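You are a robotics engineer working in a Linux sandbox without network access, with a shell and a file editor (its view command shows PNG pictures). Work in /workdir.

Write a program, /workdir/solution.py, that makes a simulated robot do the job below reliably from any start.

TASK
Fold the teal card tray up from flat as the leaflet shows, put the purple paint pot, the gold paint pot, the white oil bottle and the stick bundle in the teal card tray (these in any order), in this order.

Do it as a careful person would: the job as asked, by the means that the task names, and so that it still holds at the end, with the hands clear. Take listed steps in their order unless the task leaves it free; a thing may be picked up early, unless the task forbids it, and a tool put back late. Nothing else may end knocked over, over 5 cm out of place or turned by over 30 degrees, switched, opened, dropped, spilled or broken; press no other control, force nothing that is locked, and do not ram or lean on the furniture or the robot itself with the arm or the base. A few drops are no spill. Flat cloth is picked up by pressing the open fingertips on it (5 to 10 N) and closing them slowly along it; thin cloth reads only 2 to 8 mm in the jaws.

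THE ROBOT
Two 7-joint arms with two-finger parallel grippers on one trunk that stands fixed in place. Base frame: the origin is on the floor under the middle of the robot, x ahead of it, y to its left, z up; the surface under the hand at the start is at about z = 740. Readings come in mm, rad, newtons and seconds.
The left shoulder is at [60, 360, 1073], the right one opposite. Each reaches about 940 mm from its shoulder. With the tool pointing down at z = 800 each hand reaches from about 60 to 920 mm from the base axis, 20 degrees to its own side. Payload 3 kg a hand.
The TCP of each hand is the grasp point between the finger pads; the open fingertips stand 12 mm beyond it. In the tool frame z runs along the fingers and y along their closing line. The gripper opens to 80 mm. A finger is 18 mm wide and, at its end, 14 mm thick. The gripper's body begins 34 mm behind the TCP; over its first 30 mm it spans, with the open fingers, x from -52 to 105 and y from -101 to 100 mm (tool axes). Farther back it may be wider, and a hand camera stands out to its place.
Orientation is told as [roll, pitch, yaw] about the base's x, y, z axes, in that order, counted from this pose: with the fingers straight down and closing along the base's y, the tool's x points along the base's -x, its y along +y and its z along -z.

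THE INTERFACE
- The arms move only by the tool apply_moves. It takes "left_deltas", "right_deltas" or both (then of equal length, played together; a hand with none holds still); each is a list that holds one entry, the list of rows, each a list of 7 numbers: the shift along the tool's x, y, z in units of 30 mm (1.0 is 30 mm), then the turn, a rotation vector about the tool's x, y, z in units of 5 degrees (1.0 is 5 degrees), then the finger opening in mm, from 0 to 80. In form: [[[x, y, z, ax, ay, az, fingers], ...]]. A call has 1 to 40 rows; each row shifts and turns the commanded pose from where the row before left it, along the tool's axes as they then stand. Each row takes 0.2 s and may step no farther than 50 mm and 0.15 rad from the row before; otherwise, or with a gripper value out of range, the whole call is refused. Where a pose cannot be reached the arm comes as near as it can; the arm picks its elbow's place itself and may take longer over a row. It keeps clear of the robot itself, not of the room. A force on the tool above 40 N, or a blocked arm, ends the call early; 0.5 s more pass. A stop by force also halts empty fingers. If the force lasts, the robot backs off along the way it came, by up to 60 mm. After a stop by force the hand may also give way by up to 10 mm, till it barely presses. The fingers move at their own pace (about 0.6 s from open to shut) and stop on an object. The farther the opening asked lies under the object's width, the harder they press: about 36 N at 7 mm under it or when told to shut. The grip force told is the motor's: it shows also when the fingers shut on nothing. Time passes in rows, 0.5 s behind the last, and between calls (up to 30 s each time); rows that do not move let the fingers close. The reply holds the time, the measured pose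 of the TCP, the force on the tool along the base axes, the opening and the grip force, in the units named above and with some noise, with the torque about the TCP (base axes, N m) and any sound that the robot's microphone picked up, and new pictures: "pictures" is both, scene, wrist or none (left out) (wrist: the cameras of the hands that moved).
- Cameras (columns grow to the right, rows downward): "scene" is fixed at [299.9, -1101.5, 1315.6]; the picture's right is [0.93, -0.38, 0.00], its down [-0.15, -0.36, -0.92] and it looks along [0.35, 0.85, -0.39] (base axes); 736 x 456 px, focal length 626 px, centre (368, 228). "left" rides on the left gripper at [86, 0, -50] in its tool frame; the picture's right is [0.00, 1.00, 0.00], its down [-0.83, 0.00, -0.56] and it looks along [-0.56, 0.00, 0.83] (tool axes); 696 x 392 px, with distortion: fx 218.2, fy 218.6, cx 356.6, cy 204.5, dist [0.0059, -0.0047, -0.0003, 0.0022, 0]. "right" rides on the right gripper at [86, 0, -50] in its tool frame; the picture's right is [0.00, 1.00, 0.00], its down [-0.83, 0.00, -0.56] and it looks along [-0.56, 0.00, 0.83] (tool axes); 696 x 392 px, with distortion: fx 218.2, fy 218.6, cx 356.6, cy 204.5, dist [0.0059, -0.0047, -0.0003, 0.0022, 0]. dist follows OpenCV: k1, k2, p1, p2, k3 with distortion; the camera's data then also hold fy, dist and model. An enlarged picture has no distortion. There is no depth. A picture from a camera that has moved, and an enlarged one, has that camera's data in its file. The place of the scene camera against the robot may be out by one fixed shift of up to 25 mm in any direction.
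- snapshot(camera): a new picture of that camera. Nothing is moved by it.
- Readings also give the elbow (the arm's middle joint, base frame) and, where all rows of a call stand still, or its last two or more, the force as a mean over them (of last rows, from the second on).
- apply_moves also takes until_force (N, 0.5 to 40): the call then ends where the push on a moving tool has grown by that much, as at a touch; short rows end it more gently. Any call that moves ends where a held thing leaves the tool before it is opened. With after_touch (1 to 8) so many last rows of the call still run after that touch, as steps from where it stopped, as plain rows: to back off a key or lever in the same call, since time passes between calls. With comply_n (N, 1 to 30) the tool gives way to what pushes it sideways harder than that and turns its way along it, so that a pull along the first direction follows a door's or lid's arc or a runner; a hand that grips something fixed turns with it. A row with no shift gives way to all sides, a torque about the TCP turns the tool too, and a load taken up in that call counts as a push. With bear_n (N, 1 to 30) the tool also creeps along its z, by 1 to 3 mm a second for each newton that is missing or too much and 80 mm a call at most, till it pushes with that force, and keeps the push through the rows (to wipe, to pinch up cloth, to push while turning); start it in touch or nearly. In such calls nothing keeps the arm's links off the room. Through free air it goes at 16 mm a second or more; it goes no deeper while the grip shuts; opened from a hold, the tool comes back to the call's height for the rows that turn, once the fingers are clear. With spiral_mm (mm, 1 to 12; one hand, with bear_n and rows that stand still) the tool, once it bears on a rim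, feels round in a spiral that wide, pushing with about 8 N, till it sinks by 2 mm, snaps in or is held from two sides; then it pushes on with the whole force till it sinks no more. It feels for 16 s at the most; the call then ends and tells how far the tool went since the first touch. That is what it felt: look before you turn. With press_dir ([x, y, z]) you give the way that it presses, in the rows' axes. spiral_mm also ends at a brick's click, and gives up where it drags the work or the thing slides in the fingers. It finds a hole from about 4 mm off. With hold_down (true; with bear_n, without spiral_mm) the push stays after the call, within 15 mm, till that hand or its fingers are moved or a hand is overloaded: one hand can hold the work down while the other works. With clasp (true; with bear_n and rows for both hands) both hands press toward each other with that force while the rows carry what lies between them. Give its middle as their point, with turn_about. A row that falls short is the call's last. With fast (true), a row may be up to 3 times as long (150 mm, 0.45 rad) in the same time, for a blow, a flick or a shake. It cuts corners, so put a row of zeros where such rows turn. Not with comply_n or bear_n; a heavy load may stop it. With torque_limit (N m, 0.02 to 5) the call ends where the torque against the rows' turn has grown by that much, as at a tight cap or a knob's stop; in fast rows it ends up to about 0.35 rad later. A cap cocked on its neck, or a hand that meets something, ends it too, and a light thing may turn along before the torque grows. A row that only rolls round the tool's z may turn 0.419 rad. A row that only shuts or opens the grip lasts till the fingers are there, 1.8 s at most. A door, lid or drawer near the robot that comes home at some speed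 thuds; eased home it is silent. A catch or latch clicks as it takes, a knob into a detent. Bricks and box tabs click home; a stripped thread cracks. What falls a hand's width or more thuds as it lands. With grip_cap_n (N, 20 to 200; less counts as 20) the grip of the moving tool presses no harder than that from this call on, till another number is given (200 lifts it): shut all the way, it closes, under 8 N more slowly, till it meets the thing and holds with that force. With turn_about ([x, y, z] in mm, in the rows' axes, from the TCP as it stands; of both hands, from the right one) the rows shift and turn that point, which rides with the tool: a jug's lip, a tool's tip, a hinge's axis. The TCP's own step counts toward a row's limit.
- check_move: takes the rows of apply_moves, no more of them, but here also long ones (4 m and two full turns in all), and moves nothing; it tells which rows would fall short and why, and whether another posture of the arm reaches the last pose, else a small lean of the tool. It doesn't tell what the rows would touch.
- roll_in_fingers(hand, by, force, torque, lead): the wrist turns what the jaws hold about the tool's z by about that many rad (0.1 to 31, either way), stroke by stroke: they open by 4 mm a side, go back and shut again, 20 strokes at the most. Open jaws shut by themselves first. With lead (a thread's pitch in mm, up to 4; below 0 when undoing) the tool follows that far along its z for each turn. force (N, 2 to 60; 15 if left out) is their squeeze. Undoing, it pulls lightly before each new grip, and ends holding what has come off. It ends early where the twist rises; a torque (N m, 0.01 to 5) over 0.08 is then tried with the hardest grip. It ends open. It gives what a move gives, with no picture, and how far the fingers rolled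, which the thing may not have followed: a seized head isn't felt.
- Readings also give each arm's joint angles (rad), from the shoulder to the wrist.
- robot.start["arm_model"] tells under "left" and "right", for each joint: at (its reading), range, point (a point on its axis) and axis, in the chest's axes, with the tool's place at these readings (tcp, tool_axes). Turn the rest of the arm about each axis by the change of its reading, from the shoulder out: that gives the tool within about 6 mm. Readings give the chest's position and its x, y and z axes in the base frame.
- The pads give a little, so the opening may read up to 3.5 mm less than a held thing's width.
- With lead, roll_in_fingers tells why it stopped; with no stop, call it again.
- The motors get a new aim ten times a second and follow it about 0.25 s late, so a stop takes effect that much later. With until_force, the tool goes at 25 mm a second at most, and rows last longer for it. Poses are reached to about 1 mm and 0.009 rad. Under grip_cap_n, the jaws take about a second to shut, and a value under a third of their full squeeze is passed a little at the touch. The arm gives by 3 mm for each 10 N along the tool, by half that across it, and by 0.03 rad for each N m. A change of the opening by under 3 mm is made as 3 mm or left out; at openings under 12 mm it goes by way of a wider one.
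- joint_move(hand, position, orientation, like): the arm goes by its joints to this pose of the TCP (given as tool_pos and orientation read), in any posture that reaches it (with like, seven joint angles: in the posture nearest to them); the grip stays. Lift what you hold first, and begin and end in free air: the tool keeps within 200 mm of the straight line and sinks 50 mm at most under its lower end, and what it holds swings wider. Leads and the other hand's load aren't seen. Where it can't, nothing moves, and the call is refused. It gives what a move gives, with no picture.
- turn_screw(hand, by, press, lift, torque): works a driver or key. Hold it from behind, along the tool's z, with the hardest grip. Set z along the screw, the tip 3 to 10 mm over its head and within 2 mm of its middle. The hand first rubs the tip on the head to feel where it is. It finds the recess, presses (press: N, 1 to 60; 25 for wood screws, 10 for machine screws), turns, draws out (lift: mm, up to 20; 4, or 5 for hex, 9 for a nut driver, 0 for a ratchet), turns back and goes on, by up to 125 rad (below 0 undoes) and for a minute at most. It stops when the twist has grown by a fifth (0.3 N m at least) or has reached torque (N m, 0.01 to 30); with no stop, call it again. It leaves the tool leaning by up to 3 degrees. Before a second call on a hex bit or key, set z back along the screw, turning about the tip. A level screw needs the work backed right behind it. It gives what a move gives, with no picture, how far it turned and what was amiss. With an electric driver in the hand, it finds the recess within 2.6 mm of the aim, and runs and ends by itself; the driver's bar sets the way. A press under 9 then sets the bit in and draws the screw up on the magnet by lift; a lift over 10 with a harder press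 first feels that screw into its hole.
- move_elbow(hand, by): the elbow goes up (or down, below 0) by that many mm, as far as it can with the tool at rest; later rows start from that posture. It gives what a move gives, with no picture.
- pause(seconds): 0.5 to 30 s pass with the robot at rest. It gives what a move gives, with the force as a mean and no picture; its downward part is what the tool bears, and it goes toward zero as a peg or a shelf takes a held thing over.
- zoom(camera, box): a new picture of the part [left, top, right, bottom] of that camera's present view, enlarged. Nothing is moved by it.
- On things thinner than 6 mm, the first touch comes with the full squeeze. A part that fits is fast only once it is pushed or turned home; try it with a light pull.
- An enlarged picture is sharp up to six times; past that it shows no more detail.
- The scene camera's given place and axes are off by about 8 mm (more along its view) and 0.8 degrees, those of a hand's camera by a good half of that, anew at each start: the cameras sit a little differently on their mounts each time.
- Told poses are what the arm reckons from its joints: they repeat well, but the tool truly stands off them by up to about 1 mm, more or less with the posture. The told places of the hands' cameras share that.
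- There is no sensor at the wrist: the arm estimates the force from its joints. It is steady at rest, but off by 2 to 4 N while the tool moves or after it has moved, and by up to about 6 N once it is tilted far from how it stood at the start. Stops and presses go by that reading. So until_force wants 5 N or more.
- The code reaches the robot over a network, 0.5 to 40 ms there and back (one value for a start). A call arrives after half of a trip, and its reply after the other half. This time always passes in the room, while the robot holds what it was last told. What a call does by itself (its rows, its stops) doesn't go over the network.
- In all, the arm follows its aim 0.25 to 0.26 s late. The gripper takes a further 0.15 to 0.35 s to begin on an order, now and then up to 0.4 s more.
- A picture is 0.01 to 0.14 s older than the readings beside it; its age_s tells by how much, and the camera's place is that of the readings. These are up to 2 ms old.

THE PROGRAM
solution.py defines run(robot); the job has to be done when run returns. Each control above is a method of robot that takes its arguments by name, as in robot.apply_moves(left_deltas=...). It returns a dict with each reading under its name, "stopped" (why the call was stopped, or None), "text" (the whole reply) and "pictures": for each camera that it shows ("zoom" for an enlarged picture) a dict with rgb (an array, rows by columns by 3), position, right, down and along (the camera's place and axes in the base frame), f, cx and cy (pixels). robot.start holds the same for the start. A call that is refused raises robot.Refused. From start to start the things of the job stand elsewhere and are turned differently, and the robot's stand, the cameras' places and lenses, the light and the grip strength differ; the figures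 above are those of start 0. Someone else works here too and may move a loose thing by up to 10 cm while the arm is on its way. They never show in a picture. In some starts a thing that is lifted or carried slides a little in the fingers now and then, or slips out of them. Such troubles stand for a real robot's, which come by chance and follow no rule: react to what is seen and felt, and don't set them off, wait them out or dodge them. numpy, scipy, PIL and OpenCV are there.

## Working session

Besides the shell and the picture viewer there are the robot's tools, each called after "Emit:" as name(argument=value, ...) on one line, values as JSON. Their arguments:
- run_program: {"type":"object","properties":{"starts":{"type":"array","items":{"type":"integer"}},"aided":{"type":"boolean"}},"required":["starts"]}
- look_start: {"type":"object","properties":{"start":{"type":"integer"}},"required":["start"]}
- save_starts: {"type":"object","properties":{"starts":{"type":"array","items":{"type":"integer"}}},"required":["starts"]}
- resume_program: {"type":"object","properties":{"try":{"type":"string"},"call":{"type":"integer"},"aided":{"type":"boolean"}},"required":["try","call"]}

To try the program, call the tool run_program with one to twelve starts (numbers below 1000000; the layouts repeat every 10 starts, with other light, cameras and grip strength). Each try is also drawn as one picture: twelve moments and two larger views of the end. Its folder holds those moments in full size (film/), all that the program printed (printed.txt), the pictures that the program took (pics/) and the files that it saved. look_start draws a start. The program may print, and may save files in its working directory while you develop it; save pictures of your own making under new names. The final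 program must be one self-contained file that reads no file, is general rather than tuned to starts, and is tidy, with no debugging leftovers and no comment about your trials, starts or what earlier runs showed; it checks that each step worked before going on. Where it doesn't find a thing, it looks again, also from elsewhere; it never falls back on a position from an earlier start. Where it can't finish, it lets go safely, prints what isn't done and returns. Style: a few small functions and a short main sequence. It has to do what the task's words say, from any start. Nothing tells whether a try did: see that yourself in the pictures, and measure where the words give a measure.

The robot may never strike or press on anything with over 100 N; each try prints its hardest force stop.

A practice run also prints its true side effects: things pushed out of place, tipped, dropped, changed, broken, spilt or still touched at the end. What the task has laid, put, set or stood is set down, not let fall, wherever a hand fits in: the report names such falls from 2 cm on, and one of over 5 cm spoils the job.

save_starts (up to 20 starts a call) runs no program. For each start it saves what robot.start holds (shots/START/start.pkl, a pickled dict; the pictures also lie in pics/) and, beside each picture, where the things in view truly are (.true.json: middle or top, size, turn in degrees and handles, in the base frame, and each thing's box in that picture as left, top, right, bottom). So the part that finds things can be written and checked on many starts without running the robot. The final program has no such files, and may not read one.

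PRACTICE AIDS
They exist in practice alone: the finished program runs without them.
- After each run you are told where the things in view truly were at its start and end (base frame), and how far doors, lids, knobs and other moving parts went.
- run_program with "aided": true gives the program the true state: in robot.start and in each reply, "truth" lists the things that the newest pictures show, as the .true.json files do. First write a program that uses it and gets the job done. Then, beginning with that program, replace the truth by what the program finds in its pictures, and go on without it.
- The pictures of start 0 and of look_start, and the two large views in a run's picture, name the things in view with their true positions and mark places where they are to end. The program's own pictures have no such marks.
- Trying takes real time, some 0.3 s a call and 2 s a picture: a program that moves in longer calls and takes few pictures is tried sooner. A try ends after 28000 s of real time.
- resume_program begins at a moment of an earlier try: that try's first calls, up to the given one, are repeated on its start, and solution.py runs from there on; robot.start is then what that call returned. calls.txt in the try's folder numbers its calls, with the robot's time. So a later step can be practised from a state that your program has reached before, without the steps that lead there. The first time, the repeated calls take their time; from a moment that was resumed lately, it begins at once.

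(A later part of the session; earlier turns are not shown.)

Emit:
run_program(starts=[3100,3211,3322,3433,3544,3655,3766,3877,3988,3099], aided=true)

```text
start 3100: the program ran to its end; ended at 851 s after 436 calls; force stops 0; side effects: none; picture: runs/053_start3100/film.png
truly, at the start (base frame, mm): teal card tray middle [717.0, -1.0, 741.0], turned -115.0 degrees; purple paint pot middle [685.0, 381.0, 771.0], turned -115.0 degrees; teal card tray inside top [720.0, -2.0, 743.0], turned -115.0 degrees; gold paint pot middle [785.0, 334.0, 771.0], turned -115.0 degrees; white oil bottle middle [812.0, -407.0, 781.0], turned 78.0 degrees; stick bundle middle [680.0, -378.0, 759.0], turned 168.0 degrees; teal card tray left front ear middle [690.0, 147.0, 741.0], turned to 0.0 degrees (shut 90.0, open 0.0); teal card tray front wall middle [637.0, 37.0, 741.0], turned to 0.0 degrees (shut 90.0, open 0.0); teal card tray left outer wall middle [770.0, 113.0, 741.0], turned to 0.0 degrees (shut 90.0, open 0.0); teal card tray left wall top middle [782.0, 140.0, 741.0], turned to 0.0 degrees (shut 90.0, open 0.0); teal card tray right inner wall middle [639.0, -168.0, 741.0], turned to 0.0 degrees (shut 90.0, open 0.0); teal card tray left inner wall middle [795.0, 166.0, 741.0], turned to 0.0 degrees (shut 90.0, open 0.0); teal card tray right wall top middle [651.0, -141.0, 741.0], turned to 0.0 degrees (shut 90.0, open 0.0); teal card tray right front ear middle [586.0, -75.0, 741.0], turned to 0.0 degrees (shut 90.0, open 0.0); pot board middle [730.0, 359.0, 744.0], turned -115.0 degrees; teal card tray right outer wall middle [664.0, -114.0, 741.0], turned to 0.0 degrees (shut 90.0, open 0.0)
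truly, at the end (base frame, mm): teal card tray middle [642.0, -9.0, 741.0], turned 90.0 degrees; purple paint pot middle [609.0, -46.0, 765.0], turned -116.0 degrees; teal card tray inside top [638.0, -9.0, 743.0], turned 90.0 degrees; gold paint pot middle [610.0, 29.0, 765.0], turned -116.0 degrees; white oil bottle middle [682.0, -10.0, 775.0], turned 77.0 degrees; stick bundle middle [649.0, -9.0, 753.0], turned -90.0 degrees; pot board middle [730.0, 359.0, 744.0], turned -115.0 degrees; sundries board middle [729.0, -388.0, 744.0], turned 78.0 degrees; teal card tray right wall top middle [642.0, 86.0, 794.0], turned to 91.7 degrees (shut 90.0, open 0.0); teal card tray right front ear middle [676.0, 86.0, 767.0], turned to 89.5 degrees (shut 90.0, open 0.0); teal card tray right outer wall middle [642.0, 90.0, 768.0], turned to 89.5 degrees (shut 90.0, open 0.0); teal card tray left wall top middle [641.0, -104.0, 794.0], turned to 92.7 degrees (shut 90.0, open 0.0); teal card tray right inner wall middle [642.0, 83.0, 768.0], turned to 87.6 degrees (shut 90.0, open 0.0); teal card tray left outer wall middle [641.0, -107.0, 768.0], turned to 89.5 degrees (shut 90.0, open 0.0); teal card tray front wall middle [703.0, -9.0, 768.0], turned to 90.1 degrees (shut 90.0, open 0.0); teal card tray back wall middle [580.0, -9.0, 768.0], turned to 90.5 degrees (shut 90.0, open 0.0)
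truly, parts that move: teal card tray left front ear turns from 90 (shut) to 0 (open) degrees: 0 at the start, -6.4 to 153.7 on the way, 89.5 at the end; teal card tray front wall turns from 90 (shut) to 0 (open) degrees: 0 at the start, 0 to 137.7 on the way, 90.1 at the end; teal card tray left outer wall turns from 90 (shut) to 0 (open) degrees: 0 at the start, 0 to 90.5 on the way, 89.5 at the end; teal card tray left wall top turns from 90 (shut) to 0 (open) degrees: 0 at the start, 0 to 99.1 on the way, 92.7 at the end; teal card tray right inner wall turns from 90 (shut) to 0 (open) degrees: 0 at the start, 0 to 109.4 on the way, 87.6 at the end; teal card tray left inner wall turns from 90 (shut) to 0 (open) degrees: 0 at the start, 0 to 110.6 on the way, 86.5 at the end; teal card tray right wall top turns from 90 (shut) to 0 (open) degrees: 0 at the start, 0 to 98.9 on the way, 91.7 at the end; teal card tray right front ear turns from 90 (shut) to 0 (open) degrees: 0 at the start, -6.4 to 156.9 on the way, 89.5 at the end

start 3211: the program ran to its end; ended at 866 s after 441 calls; force stops 0; side effects: none; picture: runs/053_start3211/film.png
truly, at the start (base frame, mm): teal card tray middle [745.0, -54.0, 741.0], turned 94.0 degrees; purple paint pot middle [783.0, 328.0, 771.0], turned 89.0 degrees; teal card tray inside top [741.0, -54.0, 743.0], turned 94.0 degrees; gold paint pot middle [673.0, 331.0, 771.0], turned 89.0 degrees; white oil bottle middle [670.0, -356.0, 781.0], turned -87.0 degrees; stick bundle middle [805.0, -348.0, 759.0], turned 3.0 degrees; teal card tray left back ear middle [668.0, -182.0, 741.0], turned to 0.0 degrees (shut 90.0, open 0.0); teal card tray right back ear middle [649.0, 61.0, 741.0],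 turned to 0.0 degrees (shut 90.0, open 0.0); teal card tray right inner wall middle [730.0, 130.0, 741.0], turned to 0.0 degrees (shut 90.0, open 0.0); teal card tray right wall top middle [733.0, 100.0, 741.0], turned to 0.0 degrees (shut 90.0, open 0.0); teal card tray right outer wall middle [735.0, 71.0, 741.0], turned to 0.0 degrees (shut 90.0, open 0.0); teal card tray left inner wall middle [759.0, -238.0, 741.0], turned to 0.0 degrees (shut 90.0, open 0.0); sundries board middle [755.0, -351.0, 744.0], turned -87.0 degrees; teal card tray back wall middle [657.0, -61.0, 741.0], turned to 0.0 degrees (shut 90.0, open 0.0); teal card tray left wall top middle [757.0, -208.0, 741.0], turned to 0.0 degrees (shut 90.0, open 0.0); teal card tray left outer wall middle [755.0, -179.0, 741.0], turned to 0.0 degrees (shut 90.0, open 0.0)
truly, at the end (base frame, mm): teal card tray middle [643.0, -8.0, 741.0], turned -90.0 degrees; purple paint pot middle [611.0, -45.0, 765.0], turned 88.0 degrees; teal card tray inside top [647.0, -8.0, 743.0], turned -90.0 degrees; gold paint pot middle [611.0, 28.0, 765.0], turned 88.0 degrees; white oil bottle middle [682.0, -8.0, 775.0], turned -87.0 degrees; stick bundle middle [650.0, -6.0, 753.0], turned 90.0 degrees; pot board middle [733.0, 329.0, 744.0], turned 89.0 degrees; sundries board middle [755.0, -351.0, 744.0], turned -87.0 degrees; teal card tray left wall top middle [643.0, 87.0, 794.0], turned to 92.9 degrees (shut 90.0, open 0.0); teal card tray left back ear middle [677.0, 87.0, 767.0], turned to 89.5 degrees (shut 90.0, open 0.0); teal card tray left outer wall middle [643.0, 91.0, 768.0], turned to 89.5 degrees (shut 90.0, open 0.0); teal card tray right wall top middle [643.0, -103.0, 794.0], turned to 90.8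 degrees (shut 90.0, open 0.0); teal card tray left inner wall middle [643.0, 83.0, 768.0], turned to 86.3 degrees (shut 90.0, open 0.0); teal card tray right outer wall middle [643.0, -107.0, 768.0], turned to 89.5 degrees (shut 90.0, open 0.0); teal card tray right inner wall middle [643.0, -99.0, 768.0], turned to 88.4 degrees (shut 90.0, open 0.0); teal card tray right back ear middle [677.0, -103.0, 767.0], turned to 89.5 degrees (shut 90.0, open 0.0)
truly, parts that move: teal card tray left back ear turns from 90 (shut) to 0 (open) degrees: 0 at the start, -6.9 to 155.1 on the way, 89.5 at the end; teal card tray right back ear turns from 90 (shut) to 0 (open) degrees: 0 at the start, -6.9 to 155.1 on the way, 89.5 at the end; teal card tray right inner wall turns from 90 (shut) to 0 (open) degrees: 0 at the start, 0 to 110.2 on the way, 88.4 at the end; teal card tray right wall top turns from 90 (shut) to 0 (open) degrees: 0 at the start, 0 to 99.1 on the way, 90.8 at the end; teal card tray right outer wall turns from 90 (shut) to 0 (open) degrees: 0 at the start, 0 to 90.5 on the way, 89.5 at the end; teal card tray left inner wall turns from 90 (shut) to 0 (open) degrees: 0 at the start, 0 to 110 on the way, 86.3 at the end; teal card tray back wall turns from 90 (shut) to 0 (open) degrees: 0 at the start, 0 to 137.9 on the way, 90.1 at the end; teal card tray left wall top turns from 90 (shut) to 0 (open) degrees: 0 at the start, 0 to 99.1 on the way, 92.9 at the end

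start 3322: the program ran to its end; ended at 889 s after 468 calls; force stops 0; side effects: none; picture: runs/053_start3322/film.png
truly, at the start (base frame, mm): teal card tray middle [696.0, -51.0, 741.0], turned 51.0 degrees; purple paint pot middle [812.0, 334.0, 771.0], turned 102.0 degrees; teal card tray inside top [692.0, -49.0, 743.0], turned 51.0 degrees; gold paint pot middle [704.0, 311.0, 771.0], turned 102.0 degrees; white oil bottle middle [647.0, -398.0, 781.0], turned -84.0 degrees; stick bundle middle [781.0, -384.0, 759.0], turned 6.0 degrees; teal card tray left inner wall middle [581.0, -195.0, 741.0], turned to 0.0 degrees (shut 90.0, open 0.0); teal card tray left wall top middle [599.0, -173.0, 741.0], turned to 0.0 degrees (shut 90.0, open 0.0); teal card tray left outer wall middle [618.0, -149.0, 741.0], turned to 0.0 degrees (shut 90.0, open 0.0); teal card tray left back ear middle [552.0, -93.0, 741.0], turned to 0.0 degrees (shut 90.0, open 0.0); teal card tray left front ear middle [687.0, -201.0, 741.0], turned to 0.0 degrees (shut 90.0, open 0.0); teal card tray right back ear middle [704.0, 98.0, 741.0], turned to 0.0 degrees (shut 90.0, open 0.0); sundries board middle [732.0, -389.0, 744.0], turned -84.0 degrees; teal card tray back wall middle [627.0, 4.0, 741.0], turned to 0.0 degrees (shut 90.0, open 0.0); teal card tray front wall middle [765.0, -106.0, 741.0], turned to 0.0 degrees (shut 90.0, open 0.0); pot board middle [763.0, 324.0, 744.0], turned 102.0 degrees
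truly, at the end (base frame, mm): teal card tray middle [645.0, -41.0, 741.0], turned -90.0 degrees; purple paint pot middle [613.0, -79.0, 765.0], turned 99.0 degrees; teal card tray inside top [649.0, -41.0, 743.0], turned -90.0 degrees; gold paint pot middle [613.0, -4.0, 765.0], turned 102.0 degrees; white oil bottle middle [685.0, -41.0, 775.0], turned -84.0 degrees; stick bundle middle [653.0, -40.0, 753.0], turned 90.0 degrees; pot board middle [763.0, 324.0, 744.0], turned 102.0 degrees; sundries board middle [732.0, -389.0, 744.0], turned -84.0 degrees; teal card tray right wall top middle [644.0, -137.0, 794.0], turned to 91.2 degrees (shut 90.0, open 0.0); teal card tray right outer wall middle [644.0, -140.0, 768.0], turned to 89.5 degrees (shut 90.0, open 0.0); teal card tray left wall top middle [645.0, 54.0, 794.0], turned to 92.5 degrees (shut 90.0, open 0.0); teal card tray left back ear middle [679.0, 54.0, 767.0], turned to 89.5 degrees (shut 90.0, open 0.0); teal card tray left outer wall middle [645.0, 57.0, 768.0], turned to 89.5 degrees (shut 90.0, open 0.0); teal card tray left inner wall middle [645.0, 50.0, 768.0], turned to 86.7 degrees (shut 90.0, open 0.0); teal card tray front wall middle [583.0, -41.0, 768.0], turned to 90.5 degrees (shut 90.0, open 0.0); teal card tray back wall middle [706.0, -42.0, 768.0], turned to 90.1 degrees (shut 90.0, open 0.0)
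truly, parts that move: teal card tray left inner wall turns from 90 (shut) to 0 (open) degrees: 0 at the start, 0 to 109.7 on the way, 86.7 at the end; teal card tray left wall top turns from 90 (shut) to 0 (open) degrees: 0 at the start, 0 to 99.2 on the way, 92.5 at the end; teal card tray left outer wall turns from 90 (shut) to 0 (open) degrees: 0 at the start, 0 to 90.7 on the way, 89.5 at the end; teal card tray left back ear turns from 90 (shut) to 0 (open) degrees: 0 at the start, -6.3 to 155 on the way, 89.5 at the end; teal card tray left front ear turns from 90 (shut) to 0 (open) degrees: 0 at the start, -6.7 to 155.3 on the way, 89.5 at the end; teal card tray right back ear turns from 90 (shut) to 0 (open) degrees: 0 at the start, -6.3 to 156.1 on the way, 89.5 at the end; teal card tray back wall turns from 90 (shut) to 0 (open) degrees: 0 at the start, 0 to 137.6 on the way, 90.1 at the end; teal card tray front wall turns from 90 (shut) to 0 (open) degrees: 0 at the start, 0 to 137.8 on the way, 90.5 at the end

start 3433: the program ran to its end; ended at 857 s after 437 calls; force stops 0; side effects: none; picture: runs/053_start3433/film.png
truly, at the start (base frame, mm): teal card tray middle [766.0, 4.0, 741.0], turned -89.0 degrees; purple paint pot middle [684.0, 316.0, 771.0], turned -106.0 degrees; teal card tray inside top [770.0, 4.0, 743.0], turned -89.0 degrees; gold paint pot middle [790.0, 285.0, 771.0], turned -106.0 degrees; white oil bottle middle [666.0, -372.0, 781.0], turned -82.0 degrees; stick bundle middle [800.0, -353.0, 759.0], turned 8.0 degrees; teal card tray left front ear middle [676.0, 124.0, 741.0], turned to 0.0 degrees (shut 90.0, open 0.0); sundries board middle [750.0, -360.0, 744.0], turned -82.0 degrees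; teal card tray right front ear middle [682.0, -120.0, 741.0], turned to 0.0 degrees (shut 90.0, open 0.0); teal card tray right inner wall middle [771.0, -180.0, 741.0], turned to 0.0 degrees (shut 90.0, open 0.0); teal card tray front wall middle [678.0, 2.0, 741.0], turned to 0.0 degrees (shut 90.0, open 0.0); teal card tray left inner wall middle [762.0, 188.0, 741.0], turned to 0.0 degrees (shut 90.0, open 0.0); pot board middle [732.0, 302.0, 744.0], turned -106.0 degrees; teal card tray left wall top middle [762.0, 159.0, 741.0], turned to 0.0 degrees (shut 90.0, open 0.0); teal card tray right wall top middle [770.0, -151.0, 741.0], turned to 0.0 degrees (shut 90.0, open 0.0); teal card tray left outer wall middle [763.0, 129.0, 741.0], turned to 0.0 degrees (shut 90.0, open 0.0)
truly, at the end (base frame, mm): teal card tray middle [643.0, -31.0, 741.0], turned 90.0 degrees; purple paint pot middle [611.0, -69.0, 765.0], turned -106.0 degrees; teal card tray inside top [639.0, -31.0, 743.0], turned 90.0 degrees; gold paint pot middle [612.0, 5.0, 765.0], turned -107.0 degrees; white oil bottle middle [683.0, -30.0, 775.0], turned -82.0 degrees; stick bundle middle [652.0, -32.0, 753.0], turned 90.0 degrees; pot board middle [732.0, 302.0, 744.0], turned -106.0 degrees; sundries board middle [750.0, -360.0, 744.0], turned -82.0 degrees; teal card tray left wall top middle [643.0, -126.0, 794.0], turned to 91.8 degrees (shut 90.0, open 0.0); teal card tray left outer wall middle [643.0, -130.0, 768.0], turned to 89.5 degrees (shut 90.0, open 0.0); teal card tray left inner wall middle [643.0, -123.0, 768.0], turned to 87.4 degrees (shut 90.0, open 0.0); teal card tray right wall top middle [643.0, 64.0, 795.0], turned to 88.7 degrees (shut 90.0, open 0.0); teal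 card tray left front ear middle [677.0, -126.0, 767.0], turned to 89.5 degrees (shut 90.0, open 0.0); teal card tray right front ear middle [678.0, 64.0, 767.0], turned to 89.5 degrees (shut 90.0, open 0.0); teal card tray right outer wall middle [643.0, 67.0, 768.0], turned to 89.5 degrees (shut 90.0, open 0.0); teal card tray right inner wall middle [643.0, 60.0, 769.0], turned to 90.5 degrees (shut 90.0, open 0.0)
truly, parts that move: teal card tray left front ear turns from 90 (shut) to 0 (open) degrees: 0 at the start, -8.4 to 154.6 on the way, 89.5 at the end; teal card tray right front ear turns from 90 (shut) to 0 (open) degrees: 0 at the start, -8.4 to 156.3 on the way, 89.5 at the end; teal card tray right inner wall turns from 90 (shut) to 0 (open) degrees: 0 at the start, 0 to 110.3 on the way, 90.5 at the end; teal card tray front wall turns from 90 (shut) to 0 (open) degrees: 0 at the start, 0 to 138.6 on the way, 90.1 at the end; teal card tray left inner wall turns from 90 (shut) to 0 (open) degrees: 0 at the start, 0 to 110 on the way, 87.4 at the end; teal card tray left wall top turns from 90 (shut) to 0 (open) degrees: 0 at the start, 0 to 99.1 on the way, 91.8 at the end; teal card tray right wall top turns from 90 (shut) to 0 (open) degrees: 0 at the start, 0 to 99 on the way, 88.7 at the end; teal card tray left outer wall turns from 90 (shut) to 0 (open) degrees: 0 at the start, 0 to 90.6 on the way, 89.5 at the end

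start 3544: the program ran to its end; ended at 870 s after 436 calls; force stops 0; side effects: none; picture: runs/053_start3544/film.png
truly, at the start (base frame, mm): teal card tray middle [730.0, -63.0, 741.0], turned 87.0 degrees; purple paint pot middle [830.0, 375.0, 771.0], turned 131.0 degrees; teal card tray inside top [726.0, -63.0, 743.0], turned 87.0 degrees; gold paint pot middle [746.0, 303.0, 771.0], turned 131.0 degrees; white oil bottle middle [676.0, -387.0, 781.0], turned -91.0 degrees; stick bundle middle [811.0, -390.0, 759.0], turned -1.0 degrees; teal card tray left back ear middle [637.0, -181.0, 741.0], turned to 0.0 degrees (shut 90.0, open 0.0); teal card tray left inner wall middle [721.0, -247.0, 741.0], turned to 0.0 degrees (shut 90.0, open 0.0); teal card tray left wall top middle [722.0, -218.0, 741.0], turned to 0.0 degrees (shut 90.0, open 0.0); pot board middle [792.0, 343.0, 744.0], turned 131.0 degrees; teal card tray left outer wall middle [724.0, -188.0, 741.0], turned to 0.0 degrees (shut 90.0, open 0.0); teal card tray right inner wall middle [739.0, 121.0, 741.0], turned to 0.0 degrees (shut 90.0, open 0.0); sundries board middle [761.0, -389.0, 744.0], turned -91.0 degrees; teal card tray right back ear middle [649.0, 63.0, 741.0], turned to 0.0 degrees (shut 90.0, open 0.0); teal card tray right wall top middle [737.0, 91.0, 741.0], turned to 0.0 degrees (shut 90.0, open 0.0); teal card tray back wall middle [642.0, -59.0, 741.0], turned to 0.0 degrees (shut 90.0, open 0.0)
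truly, at the end (base frame, mm): teal card tray middle [643.0, -58.0, 741.0], turned -90.0 degrees; purple paint pot middle [614.0, -96.0, 765.0], turned 131.0 degrees; teal card tray inside top [647.0, -58.0, 743.0], turned -90.0 degrees; gold paint pot middle [612.0, -22.0, 765.0], turned 132.0 degrees; white oil bottle middle [681.0, -58.0, 775.0], turned -91.0 degrees; stick bundle middle [650.0, -60.0, 753.0], turned 91.0 degrees; pot board middle [792.0, 342.0, 744.0], turned 131.0 degrees; teal card tray right wall top middle [644.0, -154.0, 794.0], turned to 92.7 degrees (shut 90.0, open 0.0); sundries board middle [761.0, -389.0, 744.0], turned -91.0 degrees; teal card tray right outer wall middle [644.0, -157.0, 768.0], turned to 89.5 degrees (shut 90.0, open 0.0); teal card tray left wall top middle [643.0, 37.0, 794.0], turned to 91.9 degrees (shut 90.0, open 0.0); teal card tray left back ear middle [677.0, 37.0, 767.0], turned to 89.5 degrees (shut 90.0, open 0.0); teal card tray left outer wall middle [642.0, 40.0, 768.0], turned to 89.5 degrees (shut 90.0, open 0.0); teal card tray left inner wall middle [643.0, 33.0, 768.0], turned to 87.3 degrees (shut 90.0, open 0.0); teal card tray front wall middle [582.0, -59.0, 768.0], turned to 90.0 degrees (shut 90.0, open 0.0); teal card tray back wall middle [705.0, -58.0, 768.0], turned to 90.1 degrees (shut 90.0, open 0.0)
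truly, parts that move: teal card tray left back ear turns from 90 (shut) to 0 (open) degrees: 0 at the start, -8.9 to 156.4 on the way, 89.5 at the end; teal card tray left inner wall turns from 90 (shut) to 0 (open) degrees: 0 at the start, 0 to 110.4 on the way, 87.3 at the end; teal card tray left wall top turns from 90 (shut) to 0 (open) degrees: 0 at the start, 0 to 98.9 on the way, 91.9 at the end; teal card tray left outer wall turns from 90 (shut) to 0 (open) degrees: 0 at the start, 0 to 90.7 on the way, 89.5 at the end; teal card tray right inner wall turns from 90 (shut) to 0 (open) degrees: 0 at the start, 0 to 110.2 on the way, 86.5 at the end; teal card tray right back ear turns from 90 (shut) to 0 (open) degrees: 0 at the start, -8.9 to 158.1 on the way, 89.5 at the end; teal card tray right wall top turns from 90 (shut) to 0 (open) degrees: 0 at the start, 0 to 99.1 on the way, 92.7 at the end; teal card tray back wall turns from 90 (shut) to 0 (open) degrees: 0 at the start, 0 to 138.8 on the way, 90.1 at the end

start 3655: the program ran to its end; ended at 853 s after 436 calls; force stops 0; side effects: none; picture: runs/053_start3655/film.png
truly, at the start (base frame, mm): teal card tray middle [726.0, 32.0, 741.0], turned -106.0 degrees; purple paint pot middle [819.0, 296.0, 771.0], turned 75.0 degrees; teal card tray inside top [730.0, 31.0, 743.0], turned -106.0 degrees; gold paint pot middle [713.0, 325.0, 771.0], turned 75.0 degrees; white oil bottle middle [705.0, -398.0, 781.0], turned -76.0 degrees; stick bundle middle [836.0, -364.0, 759.0], turned 14.0 degrees; teal card tray right inner wall middle [677.0, -145.0, 741.0], turned to 0.0 degrees (shut 90.0, open 0.0); teal card tray right wall top middle [685.0, -117.0, 741.0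], turned to 0.0 degrees (shut 90.0, open 0.0); teal card tray right outer wall middle [693.0, -88.0, 741.0], turned to 0.0 degrees (shut 90.0, open 0.0); teal card tray right front ear middle [610.0, -62.0, 741.0], turned to 0.0 degrees (shut 90.0, open 0.0); teal card tray right back ear middle [777.0, -108.0, 741.0], turned to 0.0 degrees (shut 90.0, open 0.0); teal card tray left front ear middle [675.0, 173.0, 741.0], turned to 0.0 degrees (shut 90.0, open 0.0); teal card tray front wall middle [641.0, 56.0, 741.0], turned to 0.0 degrees (shut 90.0, open 0.0); sundries board middle [787.0, -377.0, 744.0], turned -76.0 degrees; teal card tray left outer wall middle [759.0, 153.0, 741.0], turned to 0.0 degrees (shut 90.0, open 0.0); teal card tray left wall top middle [767.0, 182.0, 741.0], turned to 0.0 degrees (shut 90.0, open 0.0)
truly, at the end (base frame, mm): teal card tray middle [644.0, -31.0, 741.0], turned 90.0 degrees; purple paint pot middle [613.0, -69.0, 765.0], turned 75.0 degrees; teal card tray inside top [640.0, -31.0, 743.0], turned 90.0 degrees; gold paint pot middle [613.0, 6.0, 765.0], turned 75.0 degrees; white oil bottle middle [683.0, -32.0, 775.0], turned -75.0 degrees; stick bundle middle [653.0, -34.0, 753.0], turned 91.0 degrees; pot board middle [771.0, 309.0, 744.0], turned 75.0 degrees; teal card tray left wall top middle [644.0, -127.0, 794.0], turned to 93.3 degrees (shut 90.0, open 0.0); sundries board middle [787.0, -377.0, 744.0], turned -76.0 degrees; teal card tray left outer wall middle [644.0, -130.0, 768.0], turned to 89.5 degrees (shut 90.0, open 0.0); teal card tray left inner wall middle [644.0, -123.0, 768.0], turned to 85.9 degrees (shut 90.0, open 0.0); teal card tray right wall top middle [644.0, 64.0, 794.0], turned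 to 92.6 degrees (shut 90.0, open 0.0); teal card tray right front ear middle [678.0, 64.0, 767.0], turned to 89.5 degrees (shut 90.0, open 0.0); teal card tray right outer wall middle [644.0, 67.0, 768.0], turned to 89.5 degrees (shut 90.0, open 0.0); teal card tray right inner wall middle [644.0, 60.0, 768.0], turned to 86.6 degrees (shut 90.0, open 0.0); teal card tray back wall middle [583.0, -31.0, 768.0], turned to 90.3 degrees (shut 90.0, open 0.0)
truly, parts that move: teal card tray right inner wall turns from 90 (shut) to 0 (open) degrees: 0 at the start, 0 to 109.9 on the way, 86.6 at the end; teal card tray right wall top turns from 90 (shut) to 0 (open) degrees: 0 at the start, 0 to 98.9 on the way, 92.6 at the end; teal card tray right outer wall turns from 90 (shut) to 0 (open) degrees: 0 at the start, 0 to 90.7 on the way, 89.5 at the end; teal card tray right front ear turns from 90 (shut) to 0 (open) degrees: 0 at the start, -10.1 to 156.7 on the way, 89.5 at the end; teal card tray right back ear turns from 90 (shut) to 0 (open) degrees: 0 at the start, -10 to 156 on the way, 89.5 at the end; teal card tray left front ear turns from 90 (shut) to 0 (open) degrees: 0 at the start, -10.1 to 157.5 on the way, 89.5 at the end; teal card tray front wall turns from 90 (shut) to 0 (open) degrees: 0 at the start, 0 to 139.4 on the way, 90.1 at the end; teal card tray left outer wall turns from 90 (shut) to 0 (open) degrees: 0 at the start, 0 to 90.6 on the way, 89.5 at the end

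start 3766: the program ran to its end; ended at 849 s after 437 calls; force stops 0; side effects: none; picture: runs/053_start3766/film.png
truly, at the start (base frame, mm): teal card tray middle [733.0, 10.0, 741.0], turned 76.0 degrees; purple paint pot middle [703.0, 328.0, 771.0], turned -102.0 degrees; teal card tray inside top [730.0, 11.0, 743.0], turned 76.0 degrees; gold paint pot middle [811.0, 306.0, 771.0], turned -102.0 degrees; white oil bottle middle [682.0, -324.0, 781.0], turned -91.0 degrees; stick bundle middle [817.0, -327.0, 759.0], turned -1.0 degrees; teal card tray left back ear middle [620.0, -87.0, 741.0], turned to 0.0 degrees (shut 90.0, open 0.0); teal card tray left inner wall middle [689.0, -169.0, 741.0], turned to 0.0 degrees (shut 90.0, open 0.0); teal card tray left wall top middle [696.0, -140.0, 741.0], turned to 0.0 degrees (shut 90.0, open 0.0); teal card tray right back ear middle [679.0, 150.0, 741.0], turned to 0.0 degrees (shut 90.0, open 0.0); teal card tray left outer wall middle [703.0, -111.0, 741.0], turned to 0.0 degrees (shut 90.0, open 0.0); teal card tray back wall middle [648.0, 31.0, 741.0], turned to 0.0 degrees (shut 90.0, open 0.0); sundries board middle [767.0, -326.0, 744.0], turned -91.0 degrees; teal card tray left front ear middle [788.0, -130.0, 741.0], turned to 0.0 degrees (shut 90.0, open 0.0); pot board middle [752.0, 318.0, 744.0], turned -102.0 degrees; teal card tray right wall top middle [771.0, 160.0, 741.0], turned to 0.0 degrees (shut 90.0, open 0.0)
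truly, at the end (base frame, mm): teal card tray middle [643.0, -1.0, 741.0], turned -90.0 degrees; purple paint pot middle [611.0, -38.0, 765.0], turned -102.0 degrees; teal card tray inside top [647.0, -1.0, 743.0], turned -90.0 degrees; gold paint pot middle [611.0, 35.0, 765.0], turned -102.0 degrees; white oil bottle middle [683.0, -2.0, 775.0], turned -92.0 degrees; stick bundle middle [650.0, 0.0, 753.0], turned 90.0 degrees; pot board middle [752.0, 318.0, 744.0], turned -102.0 degrees; sundries board middle [767.0, -326.0, 744.0], turned -91.0 degrees; teal card tray left wall top middle [644.0, 94.0, 794.0], turned to 91.9 degrees (shut 90.0, open 0.0); teal card tray left back ear middle [678.0, 94.0, 767.0], turned to 89.5 degrees (shut 90.0, open 0.0); teal card tray left outer wall middle [644.0, 98.0, 768.0], turned to 89.5 degrees (shut 90.0, open 0.0); teal card tray left inner wall middle [644.0, 90.0, 768.0], turned to 87.4 degrees (shut 90.0, open 0.0); teal card tray right wall top middle [643.0, -96.0, 794.0], turned to 92.5 degrees (shut 90.0, open 0.0); teal card tray right outer wall middle [643.0, -100.0, 768.0], turned to 89.5 degrees (shut 90.0, open 0.0); teal card tray right inner wall middle [643.0, -92.0, 768.0], turned to 86.7 degrees (shut 90.0, open 0.0); teal card tray right back ear middle [677.0, -96.0, 767.0], turned to 89.5 degrees (shut 90.0, open 0.0)
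truly, parts that move: teal card tray left back ear turns from 90 (shut) to 0 (open) degrees: 0 at the start, -9.3 to 157.4 on the way, 89.5 at the end; teal card tray left inner wall turns from 90 (shut) to 0 (open) degrees: 0 at the start, 0 to 110.7 on the way, 87.4 at the end; teal card tray left wall top turns from 90 (shut) to 0 (open) degrees: 0 at the start, 0 to 99.1 on the way, 91.9 at the end; teal card tray right back ear turns from 90 (shut) to 0 (open) degrees: 0 at the start, -9.3 to 158 on the way, 89.5 at the end; teal card tray left outer wall turns from 90 (shut) to 0 (open) degrees: 0 at the start, 0 to 90.7 on the way, 89.5 at the end; teal card tray back wall turns from 90 (shut) to 0 (open) degrees: 0 at the start, 0 to 139 on the way, 90.2 at the end; teal card tray left front ear turns from 90 (shut) to 0 (open) degrees: 0 at the start, -9.6 to 155 on the way, 89.5 at the end; teal card tray right wall top turns from 90 (shut) to 0 (open) degrees: 0 at the start, 0 to 99.2 on the way, 92.5 at the end

start 3877: the program ran to its end; ended at 848 s after 438 calls; force stops 0; side effects: none; picture: runs/053_start3877/film.png
truly, at the start (base frame, mm): teal card tray middle [718.0, -61.0, 741.0], turned -93.0 degrees; purple paint pot middle [702.0, 305.0, 771.0], turned -99.0 degrees; teal card tray inside top [722.0, -61.0, 743.0], turned -93.0 degrees; gold paint pot middle [811.0, 288.0, 771.0], turned -99.0 degrees; white oil bottle middle [686.0, -358.0, 781.0], turned -81.0 degrees; stick bundle middle [819.0, -336.0, 759.0], turned 9.0 degrees; teal card tray right front ear middle [624.0, -178.0, 741.0], turned to 0.0 degrees (shut 90.0, open 0.0); teal card tray left front ear middle [638.0, 65.0, 741.0], turned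 to 0.0 degrees (shut 90.0, open 0.0); teal card tray right inner wall middle [707.0, -245.0, 741.0], turned to 0.0 degrees (shut 90.0, open 0.0); teal card tray right wall top middle [709.0, -216.0, 741.0], turned to 0.0 degrees (shut 90.0, open 0.0); teal card tray right outer wall middle [711.0, -186.0, 741.0], turned to 0.0 degrees (shut 90.0, open 0.0); teal card tray front wall middle [629.0, -56.0, 741.0], turned to 0.0 degrees (shut 90.0, open 0.0); teal card tray left inner wall middle [728.0, 123.0, 741.0], turned to 0.0 degrees (shut 90.0, open 0.0); teal card tray left wall top middle [726.0, 93.0, 741.0], turned to 0.0 degrees (shut 90.0, open 0.0); teal card tray left outer wall middle [724.0, 64.0, 741.0], turned to 0.0 degrees (shut 90.0, open 0.0); pot board middle [752.0, 297.0, 744.0], turned -99.0 degrees
truly, at the end (base frame, mm): teal card tray middle [644.0, -22.0, 741.0], turned 89.0 degrees; purple paint pot middle [611.0, -60.0, 765.0], turned -100.0 degrees; teal card tray inside top [640.0, -22.0, 743.0], turned 89.0 degrees; gold paint pot middle [613.0, 14.0, 765.0], turned -100.0 degrees; white oil bottle middle [683.0, -23.0, 775.0], turned -82.0 degrees; stick bundle middle [653.0, -25.0, 753.0], turned 89.0 degrees; pot board middle [752.0, 297.0, 744.0], turned -99.0 degrees; sundries board middle [770.0, -344.0, 744.0], turned -81.0 degrees; teal card tray left wall top middle [643.0, -117.0, 794.0], turned to 90.6 degrees (shut 90.0, open 0.0); teal card tray right wall top middle [645.0, 73.0, 794.0], turned to 91.4 degrees (shut 90.0, open 0.0); teal card tray right front ear middle [680.0, 73.0, 767.0], turned to 89.5 degrees (shut 90.0, open 0.0); teal card tray left outer wall middle [643.0, -121.0, 768.0], turned to 89.5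 degrees (shut 90.0, open 0.0); teal card tray right outer wall middle [645.0, 77.0, 768.0], turned to 89.5 degrees (shut 90.0, open 0.0); teal card tray left inner wall middle [643.0, -113.0, 768.0], turned to 88.6 degrees (shut 90.0, open 0.0); teal card tray right inner wall middle [645.0, 69.0, 768.0], turned to 87.9 degrees (shut 90.0, open 0.0); teal card tray front wall middle [706.0, -23.0, 768.0], turned to 90.0 degrees (shut 90.0, open 0.0)
truly, parts that move: teal card tray right front ear turns from 90 (shut) to 0 (open) degrees: 0 at the start, -8.9 to 157.7 on the way, 89.5 at the end; teal card tray left front ear turns from 90 (shut) to 0 (open) degrees: 0 at the start, -8.9 to 154.7 on the way, 89.5 at the end; teal card tray right inner wall turns from 90 (shut) to 0 (open) degrees: 0 at the start, 0 to 110.1 on the way, 87.9 at the end; teal card tray right wall top turns from 90 (shut) to 0 (open) degrees: 0 at the start, 0 to 98.9 on the way, 91.4 at the end; teal card tray right outer wall turns from 90 (shut) to 0 (open) degrees: 0 at the start, 0 to 90.7 on the way, 89.5 at the end; teal card tray front wall turns from 90 (shut) to 0 (open) degrees: 0 at the start, 0 to 138.8 on the way, 90 at the end; teal card tray left inner wall turns from 90 (shut) to 0 (open) degrees: 0 at the start, 0 to 109.7 on the way, 88.6 at the end; teal card tray left wall top turns from 90 (shut) to 0 (open) degrees: 0 at the start, 0 to 99.5 on the way, 90.6 at the end

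start 3988: the program ran to its end; ended at 851 s after 436 calls; force stops 0; side effects: none; picture: runs/053_start3988/film.png
truly, at the start (base frame, mm): teal card tray middle [738.0, -124.0, 741.0], turned -90.0 degrees; purple paint pot middle [834.0, 317.0, 771.0], turned 90.0 degrees; teal card tray inside top [742.0, -124.0, 743.0], turned -90.0 degrees; gold paint pot middle [724.0, 317.0, 771.0], turned 90.0 degrees; white oil bottle middle [666.0, -402.0, 781.0], turned -89.0 degrees; stick bundle middle [801.0, -400.0, 759.0], turned 1.0 degrees; teal card tray right front ear middle [653.0, -246.0, 741.0], turned to 0.0 degrees (shut 90.0, open 0.0); teal card tray right inner wall middle [740.0, -308.0, 741.0], turned to 0.0 degrees (shut 90.0, open 0.0); teal card tray right wall top middle [740.0, -278.0, 741.0], turned to 0.0 degrees (shut 90.0, open 0.0); sundries board middle [751.0, -401.0, 744.0], turned -89.0 degrees; teal card tray right outer wall middle [739.0, -249.0, 741.0], turned to 0.0 degrees (shut 90.0, open 0.0); teal card tray front wall middle [650.0, -124.0, 741.0], turned to 0.0 degrees (shut 90.0, open 0.0); pot board middle [784.0, 317.0, 744.0], turned 90.0 degrees; teal card tray left inner wall middle [737.0, 61.0, 741.0], turned to 0.0 degrees (shut 90.0, open 0.0); teal card tray left wall top middle [737.0, 31.0, 741.0], turned to 0.0 degrees (shut 90.0, open 0.0); teal card tray right back ear middle [826.0, -245.0, 741.0], turned to 0.0 degrees (shut 90.0, open 0.0)
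truly, at the end (base frame, mm): teal card tray middle [643.0, -40.0, 741.0], turned 91.0 degrees; purple paint pot middle [614.0, -77.0, 765.0], turned 91.0 degrees; teal card tray inside top [639.0, -40.0, 743.0], turned 91.0 degrees; gold paint pot middle [612.0, -3.0, 765.0], turned 91.0 degrees; white oil bottle middle [682.0, -39.0, 775.0], turned -88.0 degrees; stick bundle middle [650.0, -41.0, 753.0], turned 91.0 degrees; pot board middle [784.0, 317.0, 744.0], turned 90.0 degrees; sundries board middle [751.0, -401.0, 744.0], turned -89.0 degrees; teal card tray left wall top middle [645.0, -135.0, 794.0], turned to 92.9 degrees (shut 90.0, open 0.0); teal card tray left outer wall middle [645.0, -138.0, 768.0], turned to 89.5 degrees (shut 90.0, open 0.0); teal card tray right wall top middle [642.0, 56.0, 795.0], turned to 88.0 degrees (shut 90.0, open 0.0); teal card tray right front ear middle [677.0, 56.0, 767.0], turned to 89.5 degrees (shut 90.0, open 0.0); teal card tray right outer wall middle [642.0, 59.0, 768.0], turned to 89.5 degrees (shut 90.0, open 0.0); teal card tray right inner wall middle [642.0, 52.0, 769.0], turned to 91.3 degrees (shut 90.0, open 0.0); teal card tray back wall middle [582.0, -40.0, 768.0], turned to 90.5 degrees (shut 90.0, open 0.0); teal card tray front wall middle [705.0, -39.0, 768.0], turned to 90.1 degrees (shut 90.0, open 0.0)
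truly, parts that move: teal card tray right front ear turns from 90 (shut) to 0 (open) degrees: 0 at the start, -9.1 to 156.2 on the way, 89.5 at the end; teal card tray right inner wall turns from 90 (shut) to 0 (open) degrees: 0 at the start, 0 to 110.4 on the way, 91.3 at the end; teal card tray right wall top turns from 90 (shut) to 0 (open) degrees: 0 at the start, 0 to 98.6 on the way, 88 at the end; teal card tray right outer wall turns from 90 (shut) to 0 (open) degrees: 0 at the start, 0 to 90.7 on the way, 89.5 at the end; teal card tray front wall turns from 90 (shut) to 0 (open) degrees: 0 at the start, 0 to 138.9 on the way, 90.1 at the end; teal card tray left inner wall turns from 90 (shut) to 0 (open) degrees: 0 at the start, 0 to 108.9 on the way, 86.4 at the end; teal card tray left wall top turns from 90 (shut) to 0 (open) degrees: 0 at the start, 0 to 98.9 on the way, 92.9 at the end; teal card tray right back ear turns from 90 (shut) to 0 (open) degrees: 0 at the start, -8.8 to 153.5 on the way, 89.5 at the end

start 3099: the program ran to its end; ended at 871 s after 436 calls; force stops 0; side effects: none; picture: runs/053_start3099/film.png
truly, at the start (base frame, mm): teal card tray middle [736.0, -86.0, 741.0], turned 102.0 degrees; purple paint pot middle [710.0, 320.0, 771.0], turned -41.0 degrees; teal card tray inside top [732.0, -86.0, 743.0], turned 102.0 degrees; gold paint pot middle [782.0, 403.0, 771.0], turned -41.0 degrees; white oil bottle middle [672.0, -367.0, 781.0], turned -97.0 degrees; stick bundle middle [806.0, -384.0, 759.0], turned -7.0 degrees; teal card tray right inner wall middle [698.0, 95.0, 741.0], turned to 0.0 degrees (shut 90.0, open 0.0); teal card tray left back ear middle [676.0, -223.0, 741.0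], turned to 0.0 degrees (shut 90.0, open 0.0); teal card tray right wall top middle [704.0, 66.0, 741.0], turned to 0.0 degrees (shut 90.0, open 0.0); teal card tray back wall middle [650.0, -104.0, 741.0], turned to 0.0 degrees (shut 90.0, open 0.0); teal card tray right outer wall middle [710.0, 37.0, 741.0], turned to 0.0 degrees (shut 90.0, open 0.0); pot board middle [743.0, 358.0, 744.0], turned -41.0 degrees; teal card tray right back ear middle [626.0, 16.0, 741.0], turned to 0.0 degrees (shut 90.0, open 0.0); teal card tray right front ear middle [796.0, 52.0, 741.0], turned to 0.0 degrees (shut 90.0, open 0.0); teal card tray left outer wall middle [761.0, -208.0, 741.0], turned to 0.0 degrees (shut 90.0, open 0.0); teal card tray left wall top middle [768.0, -237.0, 741.0], turned to 0.0 degrees (shut 90.0, open 0.0)
truly, at the end (base frame, mm): teal card tray middle [643.0, -43.0, 741.0], turned -89.0 degrees; purple paint pot middle [615.0, -80.0, 765.0], turned -40.0 degrees; teal card tray inside top [647.0, -43.0, 743.0], turned -89.0 degrees; gold paint pot middle [613.0, -6.0, 765.0], turned -40.0 degrees; white oil bottle middle [682.0, -42.0, 775.0], turned -96.0 degrees; stick bundle middle [650.0, -44.0, 753.0], turned 91.0 degrees; pot board middle [743.0, 358.0, 744.0], turned -41.0 degrees; sundries board middle [756.0, -378.0, 744.0], turned -97.0 degrees; teal card tray right wall top middle [645.0, -138.0, 794.0], turned to 91.8 degrees (shut 90.0, open 0.0); teal card tray right outer wall middle [645.0, -142.0, 768.0], turned to 89.5 degrees (shut 90.0, open 0.0); teal card tray left wall top middle [642.0, 52.0, 795.0], turned to 86.6 degrees (shut 90.0, open 0.0); teal card tray left back ear middle [677.0, 52.0, 767.0], turned to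 89.5 degrees (shut 90.0, open 0.0); teal card tray left outer wall middle [642.0, 55.0, 768.0], turned to 89.5 degrees (shut 90.0, open 0.0); teal card tray left inner wall middle [642.0, 48.0, 769.0], turned to 92.6 degrees (shut 90.0, open 0.0); teal card tray front wall middle [582.0, -44.0, 768.0], turned to 89.9 degrees (shut 90.0, open 0.0); teal card tray back wall middle [705.0, -43.0, 768.0], turned to 90.3 degrees (shut 90.0, open 0.0)
truly, parts that move: teal card tray right inner wall turns from 90 (shut) to 0 (open) degrees: 0 at the start, 0 to 110.8 on the way, 87.4 at the end; teal card tray left back ear turns from 90 (shut) to 0 (open) degrees: 0 at the start, -9.1 to 156.8 on the way, 89.5 at the end; teal card tray right wall top turns from 90 (shut) to 0 (open) degrees: 0 at the start, 0 to 99.5 on the way, 91.8 at the end; teal card tray back wall turns from 90 (shut) to 0 (open) degrees: 0 at the start, 0 to 138.9 on the way, 90.3 at the end; teal card tray right outer wall turns from 90 (shut) to 0 (open) degrees: 0 at the start, 0 to 90.6 on the way, 89.5 at the end; teal card tray right back ear turns from 90 (shut) to 0 (open) degrees: 0 at the start, -9.1 to 154.7 on the way, 89.5 at the end; teal card tray right front ear turns from 90 (shut) to 0 (open) degrees: 0 at the start, -8.7 to 157.1 on the way, 89.5 at the end; teal card tray left outer wall turns from 90 (shut) to 0 (open) degrees: 0 at the start, 0 to 90.7 on the way, 89.5 at the end
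```

```bash
cd /workdir/dev; ./sm 053 | cut -c1-140
```

```text
== 053_start3099
   t474  heard: click, click
   t583  heard: click, click
== 053_start3100
   t465  heard: click, click
   t572  heard: click, click
== 053_start3211
   t463 stopped in row 29 (left hand): the held thing left the tool 
   t473  heard: click, click
   t582  heard: click, click
== 053_start3322
   t460  heard: click, click
   t565  heard: click, click
   t702 stopped in row 5 (left hand): the held thing left the tool 
purple paint pot: the left hand stopped: stopped in row 5 (left hand): the held thing left the tool; the commanded pose is now the measured 
== 053_start3433
   t469  heard: click, click
   t577  heard: click, click
== 053_start3544
   t476  heard: click, click
   t584  heard: click, click
== 053_start3655
   t464  heard: click, click
   t570  heard: click, click
== 053_start3766
   t462 stopped in row 29 (left hand): the held thing left the tool 
   t468  heard: click, click
   t572  heard: click, click
== 053_start3877
   t464  heard: click, click
   t570  heard: click, click
== 053_start3988
   t465  heard: click, click
   t570  heard: click, click
```

```bash
cd /workdir/dev; grep -v '^$' ../runs/053_start3322/printed.txt | sed 's/array//g' | tail -32 | cut -c1-210
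```

```text
t614 [645.7 -41.3  -0.3] 90 92 90 90 92 91 89 90 180 180 fit 0.003 err [ 0.7 -0.3 -0.3]  true 90 90 90 90 90 90 90 90 179 179 el 361 -347
   seen [('stic', ([ 781.1, -382.6,  745.8]), 0.86), ('purp', ([813.3, 335.3, 749. ]), 0.87), ('gold', ([705.4, 312.5, 749. ]), 0.89), ('whit', ([ 646.7, -396.9,  748.7]), 0.74)]
   true [781.0, -384.0, 759.0] 6.0 0 [749.0, 770.0]
   close stick bundle (([ 780.3, -383.9,  748.6]), 6, 0.91, (([ 0,  0, 22]), np.float64(5.935947746558369), 0))
   t658 stopped in row 14 (right hand): touch 
   down -1.2
t671 [645.2 -41.   -0.1] 89 92 90 90 92 91 89 90 180 180 fit 0.002 err [ 0.2 -0.  -0.1]  true 90 90 90 90 90 90 90 90 179 179 el 361 -386
   seen [('stic', ([ 5.5, -0.2,  7.1]), 0.9), ('purp', ([813.8, 335.8, 748.1]), 0.87), ('gold', ([705.6, 312.9, 747.8]), 0.89), ('whit', ([ 646.3, -396.8,  749. ]), 0.74)]
   true [812.0, 334.0, 771.0] 102.0 0 [749.0, 793.0]
   close purple paint pot (([812.8, 335.8, 749. ]), -12, 0.92, (([ 0,  0, 28]), np.int64(0), 0))
   t702 stopped in row 5 (left hand): the held thing left the tool 
purple paint pot: the left hand stopped: stopped in row 5 (left hand): the held thing left the tool; the commanded pose is now the measured one
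t711 [645.5 -41.1  -0.1] 89 92 90 90 92 91 89 90 180 180 fit 0.002 err [ 0.5 -0.1 -0.1]  true 90 90 90 90 90 90 90 90 179 179 el 362 -361
   seen [('stic', ([ 4.9, -0.5,  9. ]), 0.9), ('purp', ([788.3, 286.9, 749. ]), 0.88), ('gold', ([705.4, 312.7, 749. ]), 0.89), ('whit', ([ 646.6, -396.4,  749. ]), 0.75)]
   true [787.0, 286.0, 771.0] 99.0 0 [749.0, 793.0]
   close purple paint pot (([788. , 287.2, 749. ]), -21, 0.92, (([ 0,  0, 28]), np.int64(0), 0))
   t755 stopped in row 15 (left hand): touch 
   down 0.1
t767 [645.5 -41.1  -0.1] 89 92 90 90 92 91 89 90 180 180 fit 0.001 err [ 0.5 -0.1 -0.1]  true 90 90 90 90 90 90 90 90 179 179 el 362 -361
   seen [('stic', ([ 5.1, -0.3,  8. ]), 0.9), ('purp', ([-33. , -37.7,   3.5]), 0.91), ('gold', ([705.3, 312.5, 749. ]), 0.89), ('whit', ([ 646.6, -396.8,  749. ]), 0.74)]
   true [704.0, 311.0, 771.0] 102.0 0 [749.0, 793.0]
   close gold paint pot (([705.7, 312.7, 749. ]), -8, 0.92, (([ 0,  0, 28]), np.int64(0), 0))
   t808 stopped in row 14 (left hand): touch 
   down 0.7
t820 [645.5 -41.2  -0.2] 89 92 90 90 92 91 89 90 180 180 fit 0.002 err [ 0.5 -0.2 -0.2]  true 90 90 90 90 90 90 90 90 179 179 el 360 -361
   seen [('stic', ([5.5, 0. , 8.6]), 0.9), ('purp', ([-32.6, -37.5,   2.8]), 0.91), ('gold', ([-33.2,  36.9,   3.2]), 0.9), ('whit', ([ 646.9, -396.7,  749. ]), 0.74)]
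   true [647.0, -398.0, 781.0] -84.0 0 [749.0, 813.0]
   close white oil bottle (([ 645.3, -397. ,  749. ]), 1, 0.78, (([ 0,  0, 33]), np.int64(0), 0))
   t861 stopped in row 14 (right hand): touch 
   down 0.3
t873 [645.4 -41.1  -0.1] 89 92 90 90 92 91 89 90 180 180 fit 0.001 err [ 0.4 -0.1 -0.1]  true 90 90 90 90 90 90 90 90 179 179 el 361 -389
   seen [('stic', ([ 5.3, -0.1,  7.6]), 0.9), ('purp', ([-33. , -37.8,   2.8]), 0.91), ('gold', ([-33.4,  36.6,   2.8]), 0.9), ('whit', ([38.9, -0.4,  2.4]), 0.78)]
```

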